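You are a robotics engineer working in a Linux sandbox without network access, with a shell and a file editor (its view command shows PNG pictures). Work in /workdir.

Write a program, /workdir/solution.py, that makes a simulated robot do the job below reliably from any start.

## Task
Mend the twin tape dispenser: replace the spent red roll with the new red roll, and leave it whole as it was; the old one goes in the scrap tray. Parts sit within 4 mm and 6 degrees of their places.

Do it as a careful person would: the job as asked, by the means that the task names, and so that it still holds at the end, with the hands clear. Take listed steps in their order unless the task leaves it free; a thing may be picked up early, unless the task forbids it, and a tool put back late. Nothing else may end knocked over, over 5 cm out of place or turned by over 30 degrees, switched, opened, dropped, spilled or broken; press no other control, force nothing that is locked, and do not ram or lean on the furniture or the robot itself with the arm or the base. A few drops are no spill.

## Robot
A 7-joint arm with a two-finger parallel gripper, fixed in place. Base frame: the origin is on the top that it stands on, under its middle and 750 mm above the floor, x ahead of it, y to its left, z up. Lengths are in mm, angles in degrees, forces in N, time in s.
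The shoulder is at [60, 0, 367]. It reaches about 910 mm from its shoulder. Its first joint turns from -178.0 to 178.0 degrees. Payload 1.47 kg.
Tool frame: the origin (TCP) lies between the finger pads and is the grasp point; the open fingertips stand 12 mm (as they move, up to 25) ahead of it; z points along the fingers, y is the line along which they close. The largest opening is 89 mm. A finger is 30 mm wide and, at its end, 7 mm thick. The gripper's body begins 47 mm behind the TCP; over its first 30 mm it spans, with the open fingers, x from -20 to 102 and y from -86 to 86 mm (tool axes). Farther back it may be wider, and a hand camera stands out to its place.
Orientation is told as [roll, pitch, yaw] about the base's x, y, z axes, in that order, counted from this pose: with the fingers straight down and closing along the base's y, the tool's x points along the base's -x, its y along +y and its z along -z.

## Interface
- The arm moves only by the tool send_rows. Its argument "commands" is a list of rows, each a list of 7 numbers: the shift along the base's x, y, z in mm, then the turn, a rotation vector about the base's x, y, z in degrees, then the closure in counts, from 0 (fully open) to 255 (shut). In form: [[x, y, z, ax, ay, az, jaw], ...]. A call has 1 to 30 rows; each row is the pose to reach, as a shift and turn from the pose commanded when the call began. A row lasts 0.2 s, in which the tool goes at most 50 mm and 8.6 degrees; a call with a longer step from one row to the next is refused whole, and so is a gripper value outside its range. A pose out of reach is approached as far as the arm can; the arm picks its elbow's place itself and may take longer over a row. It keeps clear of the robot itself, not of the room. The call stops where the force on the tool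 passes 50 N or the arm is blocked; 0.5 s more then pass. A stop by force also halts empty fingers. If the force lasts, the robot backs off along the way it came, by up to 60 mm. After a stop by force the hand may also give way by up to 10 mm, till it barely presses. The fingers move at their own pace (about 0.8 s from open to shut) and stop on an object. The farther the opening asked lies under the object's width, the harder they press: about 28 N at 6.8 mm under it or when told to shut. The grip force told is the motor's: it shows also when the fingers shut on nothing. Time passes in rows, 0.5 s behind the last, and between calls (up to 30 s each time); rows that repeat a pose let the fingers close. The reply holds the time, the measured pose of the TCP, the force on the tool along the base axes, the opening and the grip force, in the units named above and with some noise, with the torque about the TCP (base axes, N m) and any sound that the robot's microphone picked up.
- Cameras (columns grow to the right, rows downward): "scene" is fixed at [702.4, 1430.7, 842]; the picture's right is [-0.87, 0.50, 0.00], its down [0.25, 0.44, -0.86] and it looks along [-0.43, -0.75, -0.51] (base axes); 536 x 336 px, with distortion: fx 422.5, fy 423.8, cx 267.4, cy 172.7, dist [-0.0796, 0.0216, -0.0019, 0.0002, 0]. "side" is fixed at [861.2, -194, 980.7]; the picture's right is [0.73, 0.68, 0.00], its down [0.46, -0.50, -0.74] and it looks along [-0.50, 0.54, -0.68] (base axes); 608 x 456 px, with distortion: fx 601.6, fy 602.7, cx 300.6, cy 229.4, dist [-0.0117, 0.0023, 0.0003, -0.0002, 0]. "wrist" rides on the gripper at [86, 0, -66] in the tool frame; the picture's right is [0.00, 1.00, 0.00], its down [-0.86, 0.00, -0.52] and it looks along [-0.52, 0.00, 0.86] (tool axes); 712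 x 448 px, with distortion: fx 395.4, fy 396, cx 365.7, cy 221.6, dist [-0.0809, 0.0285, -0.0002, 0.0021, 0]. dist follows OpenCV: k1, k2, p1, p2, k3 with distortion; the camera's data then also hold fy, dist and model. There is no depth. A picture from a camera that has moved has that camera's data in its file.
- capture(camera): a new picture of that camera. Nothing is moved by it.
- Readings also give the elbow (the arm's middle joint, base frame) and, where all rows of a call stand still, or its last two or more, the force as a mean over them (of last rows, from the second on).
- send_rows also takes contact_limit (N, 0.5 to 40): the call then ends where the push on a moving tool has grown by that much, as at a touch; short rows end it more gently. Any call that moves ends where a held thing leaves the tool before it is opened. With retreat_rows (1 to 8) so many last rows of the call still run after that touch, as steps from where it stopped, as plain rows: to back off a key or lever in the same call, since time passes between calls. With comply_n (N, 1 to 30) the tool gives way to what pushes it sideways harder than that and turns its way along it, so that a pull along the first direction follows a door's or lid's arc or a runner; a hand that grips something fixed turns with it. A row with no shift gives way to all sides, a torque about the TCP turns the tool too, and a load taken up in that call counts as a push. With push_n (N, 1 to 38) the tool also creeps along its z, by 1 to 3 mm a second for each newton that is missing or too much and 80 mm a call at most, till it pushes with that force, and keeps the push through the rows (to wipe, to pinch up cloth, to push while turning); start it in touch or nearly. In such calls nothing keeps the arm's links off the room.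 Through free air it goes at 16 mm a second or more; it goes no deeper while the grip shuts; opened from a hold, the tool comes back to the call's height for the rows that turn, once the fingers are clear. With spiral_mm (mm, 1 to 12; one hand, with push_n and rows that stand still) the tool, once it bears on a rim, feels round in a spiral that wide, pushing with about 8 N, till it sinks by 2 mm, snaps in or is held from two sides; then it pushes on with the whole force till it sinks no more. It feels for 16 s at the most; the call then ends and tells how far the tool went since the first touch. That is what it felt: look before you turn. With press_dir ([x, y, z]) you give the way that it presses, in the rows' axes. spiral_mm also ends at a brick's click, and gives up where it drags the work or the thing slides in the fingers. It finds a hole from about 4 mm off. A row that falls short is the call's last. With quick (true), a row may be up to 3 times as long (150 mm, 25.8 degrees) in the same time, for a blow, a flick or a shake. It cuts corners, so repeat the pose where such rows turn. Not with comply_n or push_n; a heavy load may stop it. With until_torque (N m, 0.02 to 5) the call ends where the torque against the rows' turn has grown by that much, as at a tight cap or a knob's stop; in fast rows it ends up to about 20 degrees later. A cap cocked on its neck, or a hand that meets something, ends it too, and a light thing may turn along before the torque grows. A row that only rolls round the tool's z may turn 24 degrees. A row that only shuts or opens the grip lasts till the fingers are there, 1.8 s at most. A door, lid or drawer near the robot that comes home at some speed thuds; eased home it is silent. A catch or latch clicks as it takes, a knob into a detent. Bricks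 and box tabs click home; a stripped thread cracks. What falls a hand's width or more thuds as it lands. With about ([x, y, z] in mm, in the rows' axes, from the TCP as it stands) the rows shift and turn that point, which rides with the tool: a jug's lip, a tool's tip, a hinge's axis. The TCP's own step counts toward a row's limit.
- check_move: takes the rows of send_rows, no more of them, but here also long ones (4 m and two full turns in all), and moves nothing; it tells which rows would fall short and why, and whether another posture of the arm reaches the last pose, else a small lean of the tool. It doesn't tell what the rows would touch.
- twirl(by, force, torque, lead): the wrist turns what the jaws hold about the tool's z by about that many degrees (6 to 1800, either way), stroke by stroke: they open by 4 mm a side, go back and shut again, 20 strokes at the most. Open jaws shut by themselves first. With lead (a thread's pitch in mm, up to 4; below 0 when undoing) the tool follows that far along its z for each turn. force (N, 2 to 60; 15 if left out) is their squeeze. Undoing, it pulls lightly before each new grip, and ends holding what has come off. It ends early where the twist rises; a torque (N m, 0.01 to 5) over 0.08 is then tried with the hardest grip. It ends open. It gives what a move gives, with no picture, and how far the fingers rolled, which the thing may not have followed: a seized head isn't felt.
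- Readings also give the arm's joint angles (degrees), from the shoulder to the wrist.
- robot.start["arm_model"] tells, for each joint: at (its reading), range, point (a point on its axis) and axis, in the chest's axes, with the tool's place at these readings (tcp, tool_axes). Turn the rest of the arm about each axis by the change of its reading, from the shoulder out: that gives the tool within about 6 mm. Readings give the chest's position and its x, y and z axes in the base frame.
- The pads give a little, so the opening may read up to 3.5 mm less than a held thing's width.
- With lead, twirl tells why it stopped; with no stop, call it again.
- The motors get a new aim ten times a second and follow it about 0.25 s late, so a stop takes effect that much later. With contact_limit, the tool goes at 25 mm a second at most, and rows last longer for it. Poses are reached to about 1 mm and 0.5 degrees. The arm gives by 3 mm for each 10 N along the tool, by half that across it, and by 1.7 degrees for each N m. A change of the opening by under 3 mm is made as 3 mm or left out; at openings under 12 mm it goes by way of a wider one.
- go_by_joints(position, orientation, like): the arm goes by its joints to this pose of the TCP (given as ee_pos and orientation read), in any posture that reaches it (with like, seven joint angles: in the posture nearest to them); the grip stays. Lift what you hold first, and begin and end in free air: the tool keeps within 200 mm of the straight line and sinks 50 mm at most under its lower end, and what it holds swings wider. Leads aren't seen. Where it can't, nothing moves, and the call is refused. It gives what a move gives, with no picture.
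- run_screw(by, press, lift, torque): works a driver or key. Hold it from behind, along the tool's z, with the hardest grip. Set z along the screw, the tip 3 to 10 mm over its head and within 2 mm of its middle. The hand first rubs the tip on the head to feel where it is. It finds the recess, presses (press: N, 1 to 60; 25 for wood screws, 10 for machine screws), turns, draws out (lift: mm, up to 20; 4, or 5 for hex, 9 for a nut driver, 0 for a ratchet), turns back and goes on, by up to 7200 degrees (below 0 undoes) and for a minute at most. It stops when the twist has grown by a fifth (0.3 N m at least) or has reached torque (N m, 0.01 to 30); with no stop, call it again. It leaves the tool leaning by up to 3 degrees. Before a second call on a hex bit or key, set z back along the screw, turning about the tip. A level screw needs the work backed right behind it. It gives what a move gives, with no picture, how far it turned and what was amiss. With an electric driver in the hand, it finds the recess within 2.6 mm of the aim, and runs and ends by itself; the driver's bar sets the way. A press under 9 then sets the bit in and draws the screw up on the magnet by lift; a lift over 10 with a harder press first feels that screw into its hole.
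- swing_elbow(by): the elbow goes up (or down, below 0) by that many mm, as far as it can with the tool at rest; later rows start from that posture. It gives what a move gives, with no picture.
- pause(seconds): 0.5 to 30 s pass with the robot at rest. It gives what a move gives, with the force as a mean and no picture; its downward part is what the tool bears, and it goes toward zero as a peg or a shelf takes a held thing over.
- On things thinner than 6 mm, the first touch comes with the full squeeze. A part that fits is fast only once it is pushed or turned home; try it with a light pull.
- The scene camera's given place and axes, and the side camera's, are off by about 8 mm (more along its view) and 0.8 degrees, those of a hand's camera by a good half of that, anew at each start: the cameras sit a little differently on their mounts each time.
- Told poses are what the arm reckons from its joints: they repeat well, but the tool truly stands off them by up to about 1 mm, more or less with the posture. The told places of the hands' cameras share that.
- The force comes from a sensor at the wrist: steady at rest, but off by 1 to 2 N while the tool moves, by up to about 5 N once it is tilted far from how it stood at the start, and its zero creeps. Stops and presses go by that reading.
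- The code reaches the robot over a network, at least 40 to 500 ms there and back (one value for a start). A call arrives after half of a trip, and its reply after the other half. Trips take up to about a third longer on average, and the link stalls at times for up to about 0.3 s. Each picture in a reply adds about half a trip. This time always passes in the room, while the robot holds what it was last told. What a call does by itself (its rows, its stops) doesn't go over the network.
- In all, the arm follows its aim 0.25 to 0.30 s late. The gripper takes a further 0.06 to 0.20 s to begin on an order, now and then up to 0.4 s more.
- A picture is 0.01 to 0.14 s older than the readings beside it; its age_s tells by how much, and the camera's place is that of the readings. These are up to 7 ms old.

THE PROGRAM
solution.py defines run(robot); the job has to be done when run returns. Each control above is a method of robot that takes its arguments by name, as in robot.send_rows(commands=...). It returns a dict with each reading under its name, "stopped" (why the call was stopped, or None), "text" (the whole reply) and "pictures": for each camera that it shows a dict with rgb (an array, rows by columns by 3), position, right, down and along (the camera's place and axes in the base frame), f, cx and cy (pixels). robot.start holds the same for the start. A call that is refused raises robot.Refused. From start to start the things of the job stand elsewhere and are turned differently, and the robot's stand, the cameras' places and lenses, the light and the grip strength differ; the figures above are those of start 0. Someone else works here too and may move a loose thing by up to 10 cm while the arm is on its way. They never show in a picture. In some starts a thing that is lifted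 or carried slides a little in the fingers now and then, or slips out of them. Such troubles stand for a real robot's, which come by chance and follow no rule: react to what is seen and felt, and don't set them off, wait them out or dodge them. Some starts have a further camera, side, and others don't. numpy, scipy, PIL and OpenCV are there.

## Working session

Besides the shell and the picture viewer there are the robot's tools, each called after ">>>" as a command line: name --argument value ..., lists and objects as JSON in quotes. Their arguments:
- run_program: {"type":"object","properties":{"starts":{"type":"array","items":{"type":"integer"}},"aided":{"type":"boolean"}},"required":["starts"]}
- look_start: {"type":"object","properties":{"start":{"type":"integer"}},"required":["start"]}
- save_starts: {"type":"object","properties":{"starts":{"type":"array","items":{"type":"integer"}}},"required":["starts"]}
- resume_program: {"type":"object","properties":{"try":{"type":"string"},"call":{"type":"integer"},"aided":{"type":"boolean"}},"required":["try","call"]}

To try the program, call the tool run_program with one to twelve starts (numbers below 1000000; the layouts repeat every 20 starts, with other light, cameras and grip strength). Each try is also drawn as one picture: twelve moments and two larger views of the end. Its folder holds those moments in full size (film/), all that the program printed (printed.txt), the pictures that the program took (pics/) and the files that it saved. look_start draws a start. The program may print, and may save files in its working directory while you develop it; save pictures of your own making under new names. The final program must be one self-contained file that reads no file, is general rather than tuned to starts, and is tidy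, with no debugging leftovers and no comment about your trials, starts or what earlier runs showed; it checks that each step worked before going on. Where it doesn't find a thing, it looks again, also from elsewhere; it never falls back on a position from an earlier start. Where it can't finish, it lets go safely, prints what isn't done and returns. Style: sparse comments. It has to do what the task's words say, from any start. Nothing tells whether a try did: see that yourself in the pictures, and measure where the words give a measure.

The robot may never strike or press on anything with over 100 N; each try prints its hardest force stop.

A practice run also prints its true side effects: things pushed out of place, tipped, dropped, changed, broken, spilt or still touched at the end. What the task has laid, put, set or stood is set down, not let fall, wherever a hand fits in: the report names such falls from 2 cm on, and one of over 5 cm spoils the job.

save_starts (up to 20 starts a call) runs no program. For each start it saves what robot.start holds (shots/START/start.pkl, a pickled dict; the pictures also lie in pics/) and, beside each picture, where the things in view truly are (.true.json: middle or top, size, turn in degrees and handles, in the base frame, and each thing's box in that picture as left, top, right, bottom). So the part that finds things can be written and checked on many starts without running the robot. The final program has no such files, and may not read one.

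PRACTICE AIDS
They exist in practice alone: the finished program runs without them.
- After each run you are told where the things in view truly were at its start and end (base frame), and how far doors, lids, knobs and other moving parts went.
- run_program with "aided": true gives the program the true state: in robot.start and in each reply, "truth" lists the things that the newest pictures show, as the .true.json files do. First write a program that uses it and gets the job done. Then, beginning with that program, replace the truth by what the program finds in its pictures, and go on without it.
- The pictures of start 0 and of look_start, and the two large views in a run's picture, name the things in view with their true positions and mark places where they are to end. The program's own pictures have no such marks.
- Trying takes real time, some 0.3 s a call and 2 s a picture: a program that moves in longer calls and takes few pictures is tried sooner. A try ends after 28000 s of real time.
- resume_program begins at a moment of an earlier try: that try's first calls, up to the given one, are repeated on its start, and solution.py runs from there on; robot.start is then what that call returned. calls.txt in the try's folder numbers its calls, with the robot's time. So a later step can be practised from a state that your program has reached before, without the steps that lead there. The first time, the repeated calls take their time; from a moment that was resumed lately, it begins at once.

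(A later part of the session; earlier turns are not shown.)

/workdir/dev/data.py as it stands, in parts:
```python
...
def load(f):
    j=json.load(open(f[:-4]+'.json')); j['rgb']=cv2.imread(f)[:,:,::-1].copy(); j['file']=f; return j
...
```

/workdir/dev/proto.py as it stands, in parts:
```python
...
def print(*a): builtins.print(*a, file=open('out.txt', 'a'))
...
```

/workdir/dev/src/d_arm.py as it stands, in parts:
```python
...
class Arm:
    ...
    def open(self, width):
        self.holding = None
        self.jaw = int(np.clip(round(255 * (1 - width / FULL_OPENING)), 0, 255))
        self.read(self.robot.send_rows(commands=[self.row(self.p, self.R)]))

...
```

>>> run_program --starts '[440,441,442,443,444,445,446,447,448,449]' --aided false

```text
start 440: the program ran to its end; ended at 444 s after 287 calls; force stops 0; side effects: none; picture: runs/067_start440/film.png
truly, at the start (base frame, mm): ribbed spool middle [180.0, 391.0, 54.0], turned 64.0 degrees; ribbed spool middle [180.0, 329.0, 54.0], turned 67.0 degrees; green roll middle [180.0, 391.0, 54.0], turned 64.0 degrees; spool clip middle [180.0, 391.0, 74.0], turned 90.0 degrees; red roll middle [240.0, 200.0, 20.0], turned 159.0 degrees; spool clip middle [180.0, 329.0, 74.0], turned 90.0 degrees; dust hood middle [179.0, 360.0, 77.0], turned 90.0 degrees; spent red roll middle [180.0, 329.0, 54.0], turned 67.0 degrees; scrap tray top [190.0, 522.0, 14.0], turned 90.0 degrees; full tape roll middle [-67.0, 343.0, 6.0], turned 90.0 degrees; full tape end middle [-75.0, 322.0, 6.0], turned -118.0 degrees; tape dispenser leaflet middle [-56.0, 699.0, 133.0], turned 89.0 degrees; cable hatch flap middle [-297.0, 550.0, 27.0], turned to 37.0 degrees (shut 0.0, open 100.0);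 adapter lead middle [-273.0, 438.0, -36.0]; tape dispenser middle [16.0, 174.0, 22.0], turned 91.0 degrees; twin tape dispenser middle [200.0, 360.0, 37.0], turned 90.0 degrees
truly, at the end (base frame, mm): ribbed spool middle [180.0, 391.0, 54.0], turned 175.0 degrees; ribbed spool middle [180.0, 329.0, 54.0], turned 0.0 degrees; green roll middle [180.0, 391.0, 54.0], turned 175.0 degrees; spool clip middle [180.0, 391.0, 74.0], turned 90.0 degrees; red roll middle [180.0, 329.0, 54.0], turned 0.0 degrees; spool clip middle [180.0, 329.0, 74.0], turned 90.0 degrees; dust hood middle [179.0, 360.0, 77.0], turned 90.0 degrees; spent red roll middle [150.0, 522.0, 24.0], turned 161.0 degrees; scrap tray top [190.0, 522.0, 14.0], turned 90.0 degrees; twin tape dispenser middle [200.0, 360.0, 37.0], turned 90.0 degrees; tape work board middle [180.0, 380.0, 5.0], turned 90.0 degrees; scrap tray middle [190.0, 522.0, 24.0], turned 90.0 degrees; tape dispenser middle [16.0, 174.0, 22.0], turned 91.0 degrees; full tape roll middle [-67.0, 343.0, 6.0], turned 90.0 degrees
truly, parts that move: cable hatch flap turns from 0 (shut) to 100 (open) degrees: 37 at the start, 37 to 37 on the way, 37 at the end; top pedestal drawer slides from 0 (shut) to 405 (open) mm: 0 at the start, 0 to 0 on the way, 0 at the end
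fit_spool: the new roll has moved
The new red roll is in, clip and hood are back on, and the spent roll is in the tray.

start 441: the program ran to its end; ended at 438 s after 297 calls; force stops 0; side effects: none; picture: runs/067_start441/film.png
truly, at the start (base frame, mm): green roll middle [130.0, 391.0, 54.0], turned 63.0 degrees; spool clip middle [130.0, 391.0, 74.0], turned 90.0 degrees; red roll middle [168.0, 230.0, 20.0], turned 78.0 degrees; spool clip middle [130.0, 329.0, 74.0], turned 90.0 degrees; dust hood middle [129.0, 360.0, 77.0], turned 90.0 degrees; spent red roll middle [130.0, 329.0, 54.0], turned 66.0 degrees; scrap tray top [140.0, 522.0, 14.0], turned 90.0 degrees; twin tape dispenser middle [150.0, 360.0, 37.0], turned 90.0 degrees; tape work board middle [130.0, 380.0, 5.0], turned 90.0 degrees; scrap tray middle [140.0, 522.0, 24.0], turned 90.0 degrees
truly, at the end (base frame, mm): ribbed spool middle [130.0, 391.0, 54.0], turned 179.0 degrees; ribbed spool middle [129.0, 328.0, 54.0], turned 0.0 degrees; green roll middle [130.0, 391.0, 54.0], turned 179.0 degrees; spool clip middle [130.0, 391.0, 74.0], turned 90.0 degrees; red roll middle [129.0, 328.0, 54.0], turned -180.0 degrees; spool clip middle [130.0, 329.0, 74.0], turned 90.0 degrees; dust hood middle [129.0, 360.0, 77.0], turned 90.0 degrees; spent red roll middle [103.0, 523.0, 24.0], turned 161.0 degrees; scrap tray top [140.0, 523.0, 14.0], turned 90.0 degrees; twin tape dispenser middle [150.0, 360.0, 37.0], turned 90.0 degrees; tape work board middle [130.0, 380.0, 5.0], turned 90.0 degrees; scrap tray middle [140.0, 523.0, 24.0], turned 90.0 degrees; tape dispenser middle [-34.0, 174.0, 22.0], turned 91.0 degrees; full tape roll middle [-117.0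, 343.0, 6.0], turned 90.0 degrees
truly, parts that move: top pedestal drawer slides from 0 (shut) to 405 (open) mm: 0 at the start, 0 to 0 on the way, 0 at the end; cable hatch flap turns from 0 (shut) to 100 (open) degrees: 37 at the start, 37 to 37 on the way, 37 at the end
refit_hood: the hood has moved
The new red roll is in, clip and hood are back on, and the spent roll is in the tray.

start 442: the program ran to its end; ended at 407 s after 278 calls; force stops 0; side effects: none; picture: runs/067_start442/film.png
truly, at the start (base frame, mm): ribbed spool middle [230.0, 391.0, 54.0], turned 67.0 degrees; ribbed spool middle [230.0, 329.0, 54.0], turned 67.0 degrees; green roll middle [230.0, 391.0, 54.0], turned 67.0 degrees; spool clip middle [230.0, 391.0, 74.0], turned 90.0 degrees; red roll middle [231.0, 171.0, 16.0], turned 74.0 degrees; spool clip middle [230.0, 329.0, 74.0], turned 90.0 degrees; dust hood middle [229.0, 360.0, 77.0], turned 90.0 degrees; spent red roll middle [230.0, 329.0, 54.0], turned 67.0 degrees; scrap tray top [240.0, 522.0, 14.0], turned 90.0 degrees; twin tape dispenser middle [250.0, 360.0, 37.0], turned 90.0 degrees; tape work board middle [230.0, 380.0, 5.0], turned 90.0 degrees; full tape roll middle [-17.0, 343.0, 6.0], turned 90.0 degrees; scrap tray middle [240.0, 522.0, 24.0], turned 90.0 degrees; tape dispenser middle [66.0, 174.0, 22.0], turned 91.0 degrees
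truly, at the end (base frame, mm): ribbed spool middle [229.0, 391.0, 54.0], turned 167.0 degrees; ribbed spool middle [230.0, 329.0, 54.0], turned 1.0 degrees; green roll middle [229.0, 391.0, 54.0], turned 167.0 degrees; spool clip middle [229.0, 391.0, 74.0], turned 91.0 degrees; red roll middle [230.0, 329.0, 54.0], turned 1.0 degrees; spool clip middle [230.0, 329.0, 74.0], turned 90.0 degrees; dust hood middle [229.0, 360.0, 77.0], turned 91.0 degrees; spent red roll middle [202.0, 523.0, 24.0], turned 161.0 degrees; scrap tray top [240.0, 523.0, 14.0], turned 90.0 degrees; twin tape dispenser middle [250.0, 360.0, 37.0], turned 91.0 degrees; tape work board middle [230.0, 380.0, 5.0], turned 90.0 degrees; scrap tray middle [240.0, 523.0, 24.0], turned 90.0 degrees; tape dispenser middle [66.0, 174.0, 22.0], turned 91.0 degrees; full tape roll middle [-17.0, 343.0, 6.0], turned 90.0 degrees
truly, parts that move: top pedestal drawer slides from 0 (shut) to 405 (open) mm: 0 at the start, 0 to 0 on the way, 0 at the end; cable hatch flap turns from 0 (shut) to 100 (open) degrees: 37 at the start, 37 to 37 on the way, 37 at the end
The new red roll is in, clip and hood are back on, and the spent roll is in the tray.

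start 443: the program ran to its end; ended at 469 s after 288 calls; force stops 0; side effects: none; picture: runs/067_start443/film.png
truly, at the start (base frame, mm): ribbed spool middle [441.0, -230.0, 54.0], turned -30.0 degrees; ribbed spool middle [379.0, -230.0, 54.0], turned -27.0 degrees; green roll middle [441.0, -230.0, 54.0], turned -30.0 degrees; spool clip middle [441.0, -230.0, 74.0], turned 0.0 degrees; red roll middle [296.0, -156.0, 20.0], turned 178.0 degrees; spool clip middle [379.0, -230.0, 74.0], turned 0.0 degrees; dust hood middle [410.0, -229.0, 77.0], turned 0.0 degrees; spent red roll middle [379.0, -230.0, 54.0], turned -27.0 degrees; scrap tray top [572.0, -240.0, 14.0], turned 0.0 degrees; full tape roll middle [393.0, 17.0, 6.0], turned 0.0 degrees; tape dispenser leaflet middle [692.0, -9.0, 133.0], turned 2.0 degrees; tape spool middle [224.0, -52.0, 33.0], turned 28.0 degrees; nearly used-up tape roll middle [221.0, -52.0, 33.0], turned 16.0 degrees; twin tape dispenser middle [410.0, -250.0, 37.0], turned 0.0 degrees; tape dispenser middle [224.0, -66.0, 22.0], turned 1.0 degrees; tape work board middle [430.0, -230.0, 5.0], turned 0.0 degrees
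truly, at the end (base frame, mm): ribbed spool middle [441.0, -230.0, 54.0], turned 57.0 degrees; ribbed spool middle [380.0, -231.0, 54.0], turned -90.0 degrees; green roll middle [441.0, -230.0, 54.0], turned 57.0 degrees; spool clip middle [441.0, -230.0, 74.0], turned 0.0 degrees; red roll middle [380.0, -231.0, 54.0], turned -90.0 degrees; spool clip middle [379.0, -230.0, 74.0], turned 0.0 degrees; dust hood middle [410.0, -229.0, 77.0], turned 0.0 degrees; spent red roll middle [573.0, -203.0, 24.0], turned 71.0 degrees; scrap tray top [572.0, -240.0, 14.0], turned 0.0 degrees; twin tape dispenser middle [410.0, -250.0, 37.0], turned 0.0 degrees; tape work board middle [430.0, -230.0, 5.0], turned 0.0 degrees; scrap tray middle [572.0, -240.0, 24.0], turned 0.0 degrees; tape spool middle [224.0, -52.0, 33.0], turned 28.0 degrees; nearly used-up tape roll middle [221.0, -52.0, 33.0], turned 16.0 degrees; tape dispenser middle [224.0, -66.0, 22.0], turned 1.0 degrees; full tape roll middle [393.0, 17.0, 6.0], turned 0.0 degrees
truly, parts that move: top pedestal drawer slides from 0 (shut) to 405 (open) mm: 0 at the start, 0 to 0 on the way, 0 at the end; cable hatch flap turns from 0 (shut) to 100 (open) degrees: 37 at the start, 37 to 37 on the way, 37 at the end
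The new red roll is in, clip and hood are back on, and the spent roll is in the tray.

start 444: the program ran to its end; ended at 421 s after 284 calls; force stops 0; side effects: none; picture: runs/067_start444/film.png
truly, at the start (base frame, mm): ribbed spool middle [230.0, 441.0, 54.0], turned 65.0 degrees; ribbed spool middle [230.0, 379.0, 54.0], turned 66.0 degrees; green roll middle [230.0, 441.0, 54.0], turned 65.0 degrees; spool clip middle [230.0, 441.0, 74.0], turned 90.0 degrees; red roll middle [132.0, 370.0, 18.0], turned 4.0 degrees; spool clip middle [230.0, 379.0, 74.0], turned 90.0 degrees; dust hood middle [229.0, 410.0, 77.0], turned 90.0 degrees; spent red roll middle [230.0, 379.0, 54.0], turned 66.0 degrees; scrap tray top [240.0, 572.0, 14.0], turned 90.0 degrees; scrap tray middle [240.0, 572.0, 24.0], turned 90.0 degrees; twin tape dispenser middle [250.0, 410.0, 37.0], turned 90.0 degrees; tape work board middle [230.0, 430.0, 5.0], turned 90.0 degrees; tape dispenser leaflet middle [9.0, 714.0, 133.0], turned 87.0 degrees; full tape roll middle [-17.0, 393.0, 6.0], turned 90.0 degrees; tape spool middle [51.0, 224.0, 33.0], turned 118.0 degrees; nearly used-up tape roll middle [51.0, 221.0, 33.0], turned 106.0 degrees
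truly, at the end (base frame, mm): ribbed spool middle [229.0, 440.0, 54.0], turned 179.0 degrees; ribbed spool middle [229.0, 378.0, 54.0], turned 1.0 degrees; green roll middle [229.0, 440.0, 54.0], turned 179.0 degrees; spool clip middle [229.0, 440.0, 74.0], turned 91.0 degrees; red roll middle [229.0, 378.0, 54.0], turned 1.0 degrees; spool clip middle [230.0, 378.0, 74.0], turned 91.0 degrees; dust hood middle [228.0, 409.0, 77.0], turned 91.0 degrees; spent red roll middle [202.0, 572.0, 24.0], turned 161.0 degrees; scrap tray top [240.0, 572.0, 14.0], turned 90.0 degrees; twin tape dispenser middle [249.0, 409.0, 37.0], turned 91.0 degrees; tape work board middle [230.0, 430.0, 5.0], turned 90.0 degrees; scrap tray middle [240.0, 572.0, 24.0], turned 90.0 degrees; tape spool middle [51.0, 224.0, 33.0], turned 118.0 degrees; nearly used-up tape roll middle [51.0, 221.0, 33.0], turned 106.0 degrees; tape dispenser middle [66.0, 224.0, 22.0], turned 91.0 degrees; full tape roll middle [-17.0, 393.0, 6.0], turned 90.0 degrees
truly, parts that move: top pedestal drawer slides from 0 (shut) to 405 (open) mm: 0 at the start, 0 to 0 on the way, 0 at the end; cable hatch flap turns from 0 (shut) to 100 (open) degrees: 37 at the start, 37 to 37 on the way, 37 at the end
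The new red roll is in, clip and hood are back on, and the spent roll is in the tray.

start 445: the program ran to its end; ended at 468 s after 335 calls; force stops 0; side effects: none; picture: runs/067_start445/film.png
truly, at the start (base frame, mm): ribbed spool middle [180.0, 391.0, 54.0], turned 64.0 degrees; ribbed spool middle [180.0, 329.0, 54.0], turned 67.0 degrees; green roll middle [180.0, 391.0, 54.0], turned 64.0 degrees; spool clip middle [180.0, 391.0, 74.0], turned 90.0 degrees; red roll middle [260.0, 212.0, 20.0], turned -135.0 degrees; spool clip middle [180.0, 329.0, 74.0], turned 90.0 degrees; dust hood middle [179.0, 360.0, 77.0], turned 90.0 degrees; spent red roll middle [180.0, 329.0, 54.0], turned 67.0 degrees; scrap tray top [190.0, 522.0, 14.0], turned 90.0 degrees; tape dispenser leaflet middle [-52.0, 637.0, 133.0], turned 90.0 degrees; twin tape dispenser middle [200.0, 360.0, 37.0], turned 90.0 degrees; scrap tray middle [190.0, 522.0, 24.0], turned 90.0 degrees; tape work board middle [180.0, 380.0, 5.0], turned 90.0 degrees; full tape roll middle [-67.0, 343.0, 6.0], turned 90.0 degrees; tape dispenser middle [16.0, 174.0, 22.0], turned 91.0 degrees; cable hatch flap middle [-297.0, 550.0, 27.0], turned to 37.0 degrees (shut 0.0, open 100.0)
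truly, at the end (base frame, mm): ribbed spool middle [180.0, 391.0, 54.0], turned 175.0 degrees; ribbed spool middle [179.0, 330.0, 54.0], turned 0.0 degrees; green roll middle [180.0, 391.0, 54.0], turned 175.0 degrees; spool clip middle [180.0, 391.0, 74.0], turned 90.0 degrees; red roll middle [179.0, 330.0, 54.0], turned 0.0 degrees; spool clip middle [180.0, 329.0, 74.0], turned 90.0 degrees; dust hood middle [179.0, 360.0, 77.0], turned 90.0 degrees; spent red roll middle [149.0, 526.0, 24.0], turned -103.0 degrees; scrap tray top [190.0, 523.0, 14.0], turned 90.0 degrees; twin tape dispenser middle [200.0, 360.0, 37.0], turned 90.0 degrees; tape work board middle [180.0, 380.0, 5.0], turned 90.0 degrees; scrap tray middle [190.0, 523.0, 24.0], turned 90.0 degrees; tape dispenser middle [16.0, 174.0, 22.0], turned 91.0 degrees; full tape roll middle [-67.0, 343.0, 6.0], turned 90.0 degrees; tape dispenser leaflet middle [-52.0, 637.0, 133.0], turned 90.0 degrees
truly, parts that move: cable hatch flap turns from 0 (shut) to 100 (open) degrees: 37 at the start, 37 to 37 on the way, 37 at the end; top pedestal drawer slides from 0 (shut) to 405 (open) mm: 0 at the start, 0 to 0 on the way, 0 at the end
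fit_spool: the new roll has moved
The new red roll is in, clip and hood are back on, and the spent roll is in the tray.

start 446: the program ran to its end; ended at 445 s after 286 calls; force stops 0; side effects: none; picture: runs/067_start446/film.png
truly, at the start (base frame, mm): ribbed spool middle [441.0, -30.0, 54.0], turned -26.0 degrees; ribbed spool middle [379.0, -30.0, 54.0], turned -23.0 degrees; green roll middle [441.0, -30.0, 54.0], turned -26.0 degrees; spool clip middle [441.0, -30.0, 74.0], turned 0.0 degrees; red roll middle [295.0, -97.0, 20.0], turned 78.0 degrees; spool clip middle [379.0, -30.0, 74.0], turned 0.0 degrees; dust hood middle [410.0, -29.0, 77.0], turned 0.0 degrees; spent red roll middle [379.0, -30.0, 54.0], turned -23.0 degrees; scrap tray top [572.0, -40.0, 14.0], turned 0.0 degrees; twin tape dispenser middle [410.0, -50.0, 37.0], turned 0.0 degrees; tape work board middle [430.0, -30.0, 5.0], turned 0.0 degrees; scrap tray middle [572.0, -40.0, 24.0], turned 0.0 degrees; full tape roll middle [393.0, 217.0, 6.0], turned 0.0 degrees; tape dispenser leaflet middle [690.0, 214.0, 133.0], turned -9.0 degrees; tape spool middle [224.0, 148.0, 33.0], turned 28.0 degrees; nearly used-up tape roll middle [221.0, 148.0, 33.0], turned 16.0 degrees
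truly, at the end (base frame, mm): ribbed spool middle [441.0, -30.0, 54.0], turned 89.0 degrees; ribbed spool middle [379.0, -30.0, 54.0], turned -90.0 degrees; green roll middle [441.0, -30.0, 54.0], turned 89.0 degrees; spool clip middle [441.0, -30.0, 74.0], turned 0.0 degrees; red roll middle [379.0, -30.0, 54.0], turned -90.0 degrees; spool clip middle [379.0, -30.0, 74.0], turned 0.0 degrees; dust hood middle [410.0, -29.0, 77.0], turned 0.0 degrees; spent red roll middle [572.0, -3.0, 24.0], turned 71.0 degrees; scrap tray top [572.0, -40.0, 14.0], turned 0.0 degrees; twin tape dispenser middle [410.0, -50.0, 37.0], turned 0.0 degrees; tape work board middle [430.0, -30.0, 5.0], turned 0.0 degrees; scrap tray middle [572.0, -40.0, 24.0], turned 0.0 degrees; tape spool middle [224.0, 148.0, 33.0], turned 28.0 degrees; nearly used-up tape roll middle [221.0, 148.0, 33.0], turned 16.0 degrees; tape dispenser middle [224.0, 134.0, 22.0], turned 1.0 degrees; full tape roll middle [393.0, 217.0, 6.0], turned 0.0 degrees
truly, parts that move: top pedestal drawer slides from 0 (shut) to 405 (open) mm: 0 at the start, 0 to 0 on the way, 0 at the end
The new red roll is in, clip and hood are back on, and the spent roll is in the tray.

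start 447: the program ran to its end; ended at 493 s after 283 calls; force stops 0; side effects: none; picture: runs/067_start447/film.png
truly, at the start (base frame, mm): ribbed spool middle [180.0, 391.0, 54.0], turned 64.0 degrees; ribbed spool middle [180.0, 329.0, 54.0], turned 67.0 degrees; green roll middle [180.0, 391.0, 54.0], turned 64.0 degrees; spool clip middle [180.0, 391.0, 74.0], turned 90.0 degrees; red roll middle [260.0, 216.0, 20.0], turned 72.0 degrees; spool clip middle [180.0, 329.0, 74.0], turned 90.0 degrees; dust hood middle [179.0, 360.0, 77.0], turned 90.0 degrees; spent red roll middle [180.0, 329.0, 54.0], turned 67.0 degrees; scrap tray top [190.0, 522.0, 14.0], turned 90.0 degrees; twin tape dispenser middle [200.0, 360.0, 37.0], turned 90.0 degrees; tape work board middle [180.0, 380.0, 5.0], turned 90.0 degrees; scrap tray middle [190.0, 522.0, 24.0], turned 90.0 degrees
truly, at the end (base frame, mm): ribbed spool middle [180.0, 391.0, 54.0], turned 177.0 degrees; ribbed spool middle [179.0, 330.0, 54.0], turned 0.0 degrees; green roll middle [180.0, 391.0, 54.0], turned 177.0 degrees; spool clip middle [180.0, 391.0, 74.0], turned 90.0 degrees; red roll middle [179.0, 330.0, 54.0], turned -180.0 degrees; spool clip middle [180.0, 329.0, 74.0], turned 90.0 degrees; dust hood middle [179.0, 360.0, 77.0], turned 90.0 degrees; spent red roll middle [152.0, 523.0, 24.0], turned 161.0 degrees; scrap tray top [190.0, 523.0, 14.0], turned 90.0 degrees; twin tape dispenser middle [200.0, 360.0, 37.0], turned 90.0 degrees; tape work board middle [180.0, 380.0, 5.0], turned 90.0 degrees; scrap tray middle [190.0, 523.0, 24.0], turned 90.0 degrees; tape dispenser middle [16.0, 174.0, 22.0], turned 91.0 degrees; full tape roll middle [-67.0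, 343.0, 6.0], turned 90.0 degrees; tape dispenser leaflet middle [-87.0, 620.0, 133.0], turned 89.0 degrees
truly, parts that move: top pedestal drawer slides from 0 (shut) to 405 (open) mm: 0 at the start, 0 to 0 on the way, 0 at the end; cable hatch flap turns from 0 (shut) to 100 (open) degrees: 37 at the start, 37 to 37 on the way, 37 at the end
The new red roll is in, clip and hood are back on, and the spent roll is in the tray.

start 448: the program ran to its end; ended at 500 s after 273 calls; force stops 1, the hardest at 53 N; side effects: none; picture: runs/067_start448/film.png
truly, at the start (base frame, mm): ribbed spool middle [391.0, 20.0, 54.0], turned -25.0 degrees; ribbed spool middle [329.0, 20.0, 54.0], turned -24.0 degrees; green roll middle [391.0, 20.0, 54.0], turned -25.0 degrees; spool clip middle [391.0, 20.0, 74.0], turned 0.0 degrees; red roll middle [263.0, 123.0, 17.0], turned 114.0 degrees; spool clip middle [329.0, 20.0, 74.0], turned 0.0 degrees; dust hood middle [360.0, 21.0, 77.0], turned 0.0 degrees; spent red roll middle [329.0, 20.0, 54.0], turned -24.0 degrees; scrap tray top [522.0, 10.0, 14.0], turned 0.0 degrees
truly, at the end (base frame, mm): ribbed spool middle [391.0, 20.0, 54.0], turned 89.0 degrees; ribbed spool middle [329.0, 20.0, 54.0], turned 90.0 degrees; green roll middle [391.0, 20.0, 54.0], turned 89.0 degrees; spool clip middle [391.0, 20.0, 74.0], turned 0.0 degrees; red roll middle [329.0, 20.0, 54.0], turned 90.0 degrees; spool clip middle [329.0, 20.0, 74.0], turned 0.0 degrees; dust hood middle [360.0, 21.0, 77.0], turned 0.0 degrees; spent red roll middle [522.0, 47.0, 24.0], turned 71.0 degrees; scrap tray top [522.0, 10.0, 14.0], turned 0.0 degrees; twin tape dispenser middle [360.0, 0.0, 37.0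], turned 0.0 degrees; tape work board middle [380.0, 20.0, 5.0], turned 0.0 degrees; scrap tray middle [522.0, 10.0, 24.0], turned 0.0 degrees; tape spool middle [174.0, 198.0, 33.0], turned 28.0 degrees; nearly used-up tape roll middle [171.0, 198.0, 33.0], turned 16.0 degrees; tape dispenser middle [174.0, 184.0, 22.0], turned 1.0 degrees; full tape roll middle [343.0, 267.0, 6.0], turned 0.0 degrees
truly, parts that move: top pedestal drawer slides from 0 (shut) to 405 (open) mm: 0 at the start, 0 to 0 on the way, 0 at the end; cable hatch flap turns from 0 (shut) to 100 (open) degrees: 37 at the start, 37 to 37 on the way, 37 at the end
The new red roll is in, clip and hood are back on, and the spent roll is in the tray.

start 449: the program ran to its end; ended at 454 s after 294 calls; force stops 0; side effects: none; picture: runs/067_start449/film.png
truly, at the start (base frame, mm): ribbed spool middle [180.0, 391.0, 54.0], turned 64.0 degrees; ribbed spool middle [180.0, 329.0, 54.0], turned 67.0 degrees; green roll middle [180.0, 391.0, 54.0], turned 64.0 degrees; spool clip middle [180.0, 391.0, 74.0], turned 90.0 degrees; red roll middle [267.0, 223.0, 20.0], turned 152.0 degrees; spool clip middle [180.0, 329.0, 74.0], turned 90.0 degrees; dust hood middle [179.0, 360.0, 77.0], turned 90.0 degrees; spent red roll middle [180.0, 329.0, 54.0], turned 67.0 degrees; scrap tray top [190.0, 522.0, 14.0], turned 90.0 degrees; twin tape dispenser middle [200.0, 360.0, 37.0], turned 90.0 degrees; tape work board middle [180.0, 380.0, 5.0], turned 90.0 degrees; scrap tray middle [190.0, 522.0, 24.0], turned 90.0 degrees; tape dispenser middle [16.0, 174.0, 22.0], turned 91.0 degrees; full tape roll middle [-67.0, 343.0, 6.0], turned 90.0 degrees
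truly, at the end (base frame, mm): ribbed spool middle [179.0, 390.0, 54.0], turned 179.0 degrees; ribbed spool middle [179.0, 328.0, 54.0], turned 0.0 degrees; green roll middle [179.0, 390.0, 54.0], turned 179.0 degrees; spool clip middle [179.0, 390.0, 74.0], turned 90.0 degrees; red roll middle [179.0, 328.0, 54.0], turned 0.0 degrees; spool clip middle [179.0, 328.0, 74.0], turned 90.0 degrees; dust hood middle [178.0, 359.0, 77.0], turned 90.0 degrees; spent red roll middle [152.0, 523.0, 24.0], turned 160.0 degrees; scrap tray top [190.0, 522.0, 14.0], turned 90.0 degrees; twin tape dispenser middle [199.0, 359.0, 37.0], turned 90.0 degrees; tape work board middle [180.0, 380.0, 5.0], turned 90.0 degrees; scrap tray middle [190.0, 522.0, 24.0], turned 90.0 degrees; tape dispenser middle [16.0, 174.0, 22.0], turned 91.0 degrees; full tape roll middle [-67.0, 343.0, 6.0], turned 90.0 degrees; tape dispenser leaflet middle [-102.0, 641.0, 133.0], turned 94.0 degrees
truly, parts that move: top pedestal drawer slides from 0 (shut) to 405 (open) mm: 0 at the start, 0 to 0 on the way, 0 at the end
The new red roll is in, clip and hood are back on, and the spent roll is in the tray.
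```

View /workdir/runs/067_start448/film.png

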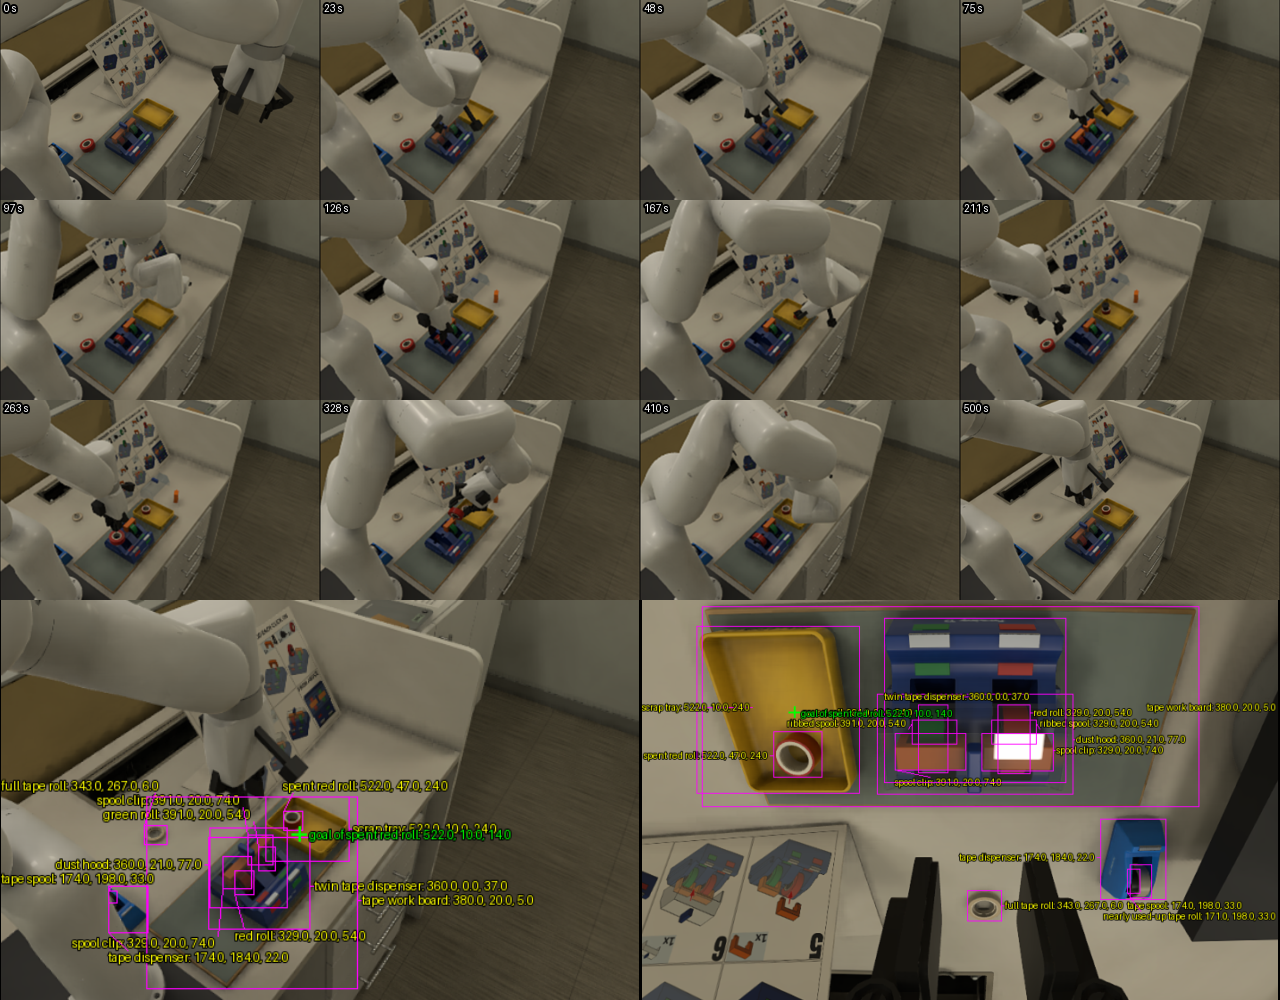

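```bash
cd /workdir; ls runs/067_start448; head -5 runs/067_start448/calls.txt | cut -c1-200; grep -n -i "stop\|snap\|pop\|thud" runs/067_start448/calls.txt | cut -c1-200 | head -30
```

```text
calls.txt
film
film.png
pics
printed.txt
solution.py
1 1.0 s send_rows
2 1.4 s capture
3 2.0 s capture
4 2.7 s capture
5 5.5 s go_by_joints
```

```bash
cd /workdir && f=$(ls shots/*/pics/*.true.json 2>/dev/null | head -40); python3 - <<'EOF'
import json,glob
seen=set()
for f in sorted(glob.glob('/workdir/shots/*/**/*.true.json',recursive=True)+glob.glob('/workdir/start0/**/*.json',recursive=True))[:30]:
    d=json.load(open(f))
    L=d if isinstance(d,list) else d.get('things') or d.get('truth') or []
    for t in L:
        if 'tray' in t.get('name','') or 'goal' in json.dumps(t):
            k=tuple(sorted(t))+(t['name'],)
            if k not in seen: seen.add(k); print(f,t)
EOF
```

```text
/workdir/shots/0/pics/000_scene.true.json {'name': 'scrap tray', 'top': [190.0, 522.0, 14.0], 'size': [90.0, 130.0], 'yaw': 90.0}
/workdir/shots/0/pics/000_scene.true.json {'name': 'scrap tray', 'centre': [190.0, 522.0, 24.0], 'size': [100.0, 140.0, 28.0], 'yaw': 90.0, 'tilt': 0, 'foot_top_z': [10.0, 38.0], 'box': [237, 213, 290, 249]}
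/workdir/shots/0/pics/000_wrist.true.json {'name': 'scrap tray', 'centre': [190.0, 522.0, 24.0], 'size': [100.0, 140.0, 28.0], 'yaw': 90.0, 'tilt': 0, 'foot_top_z': [10.0, 38.0]}
```

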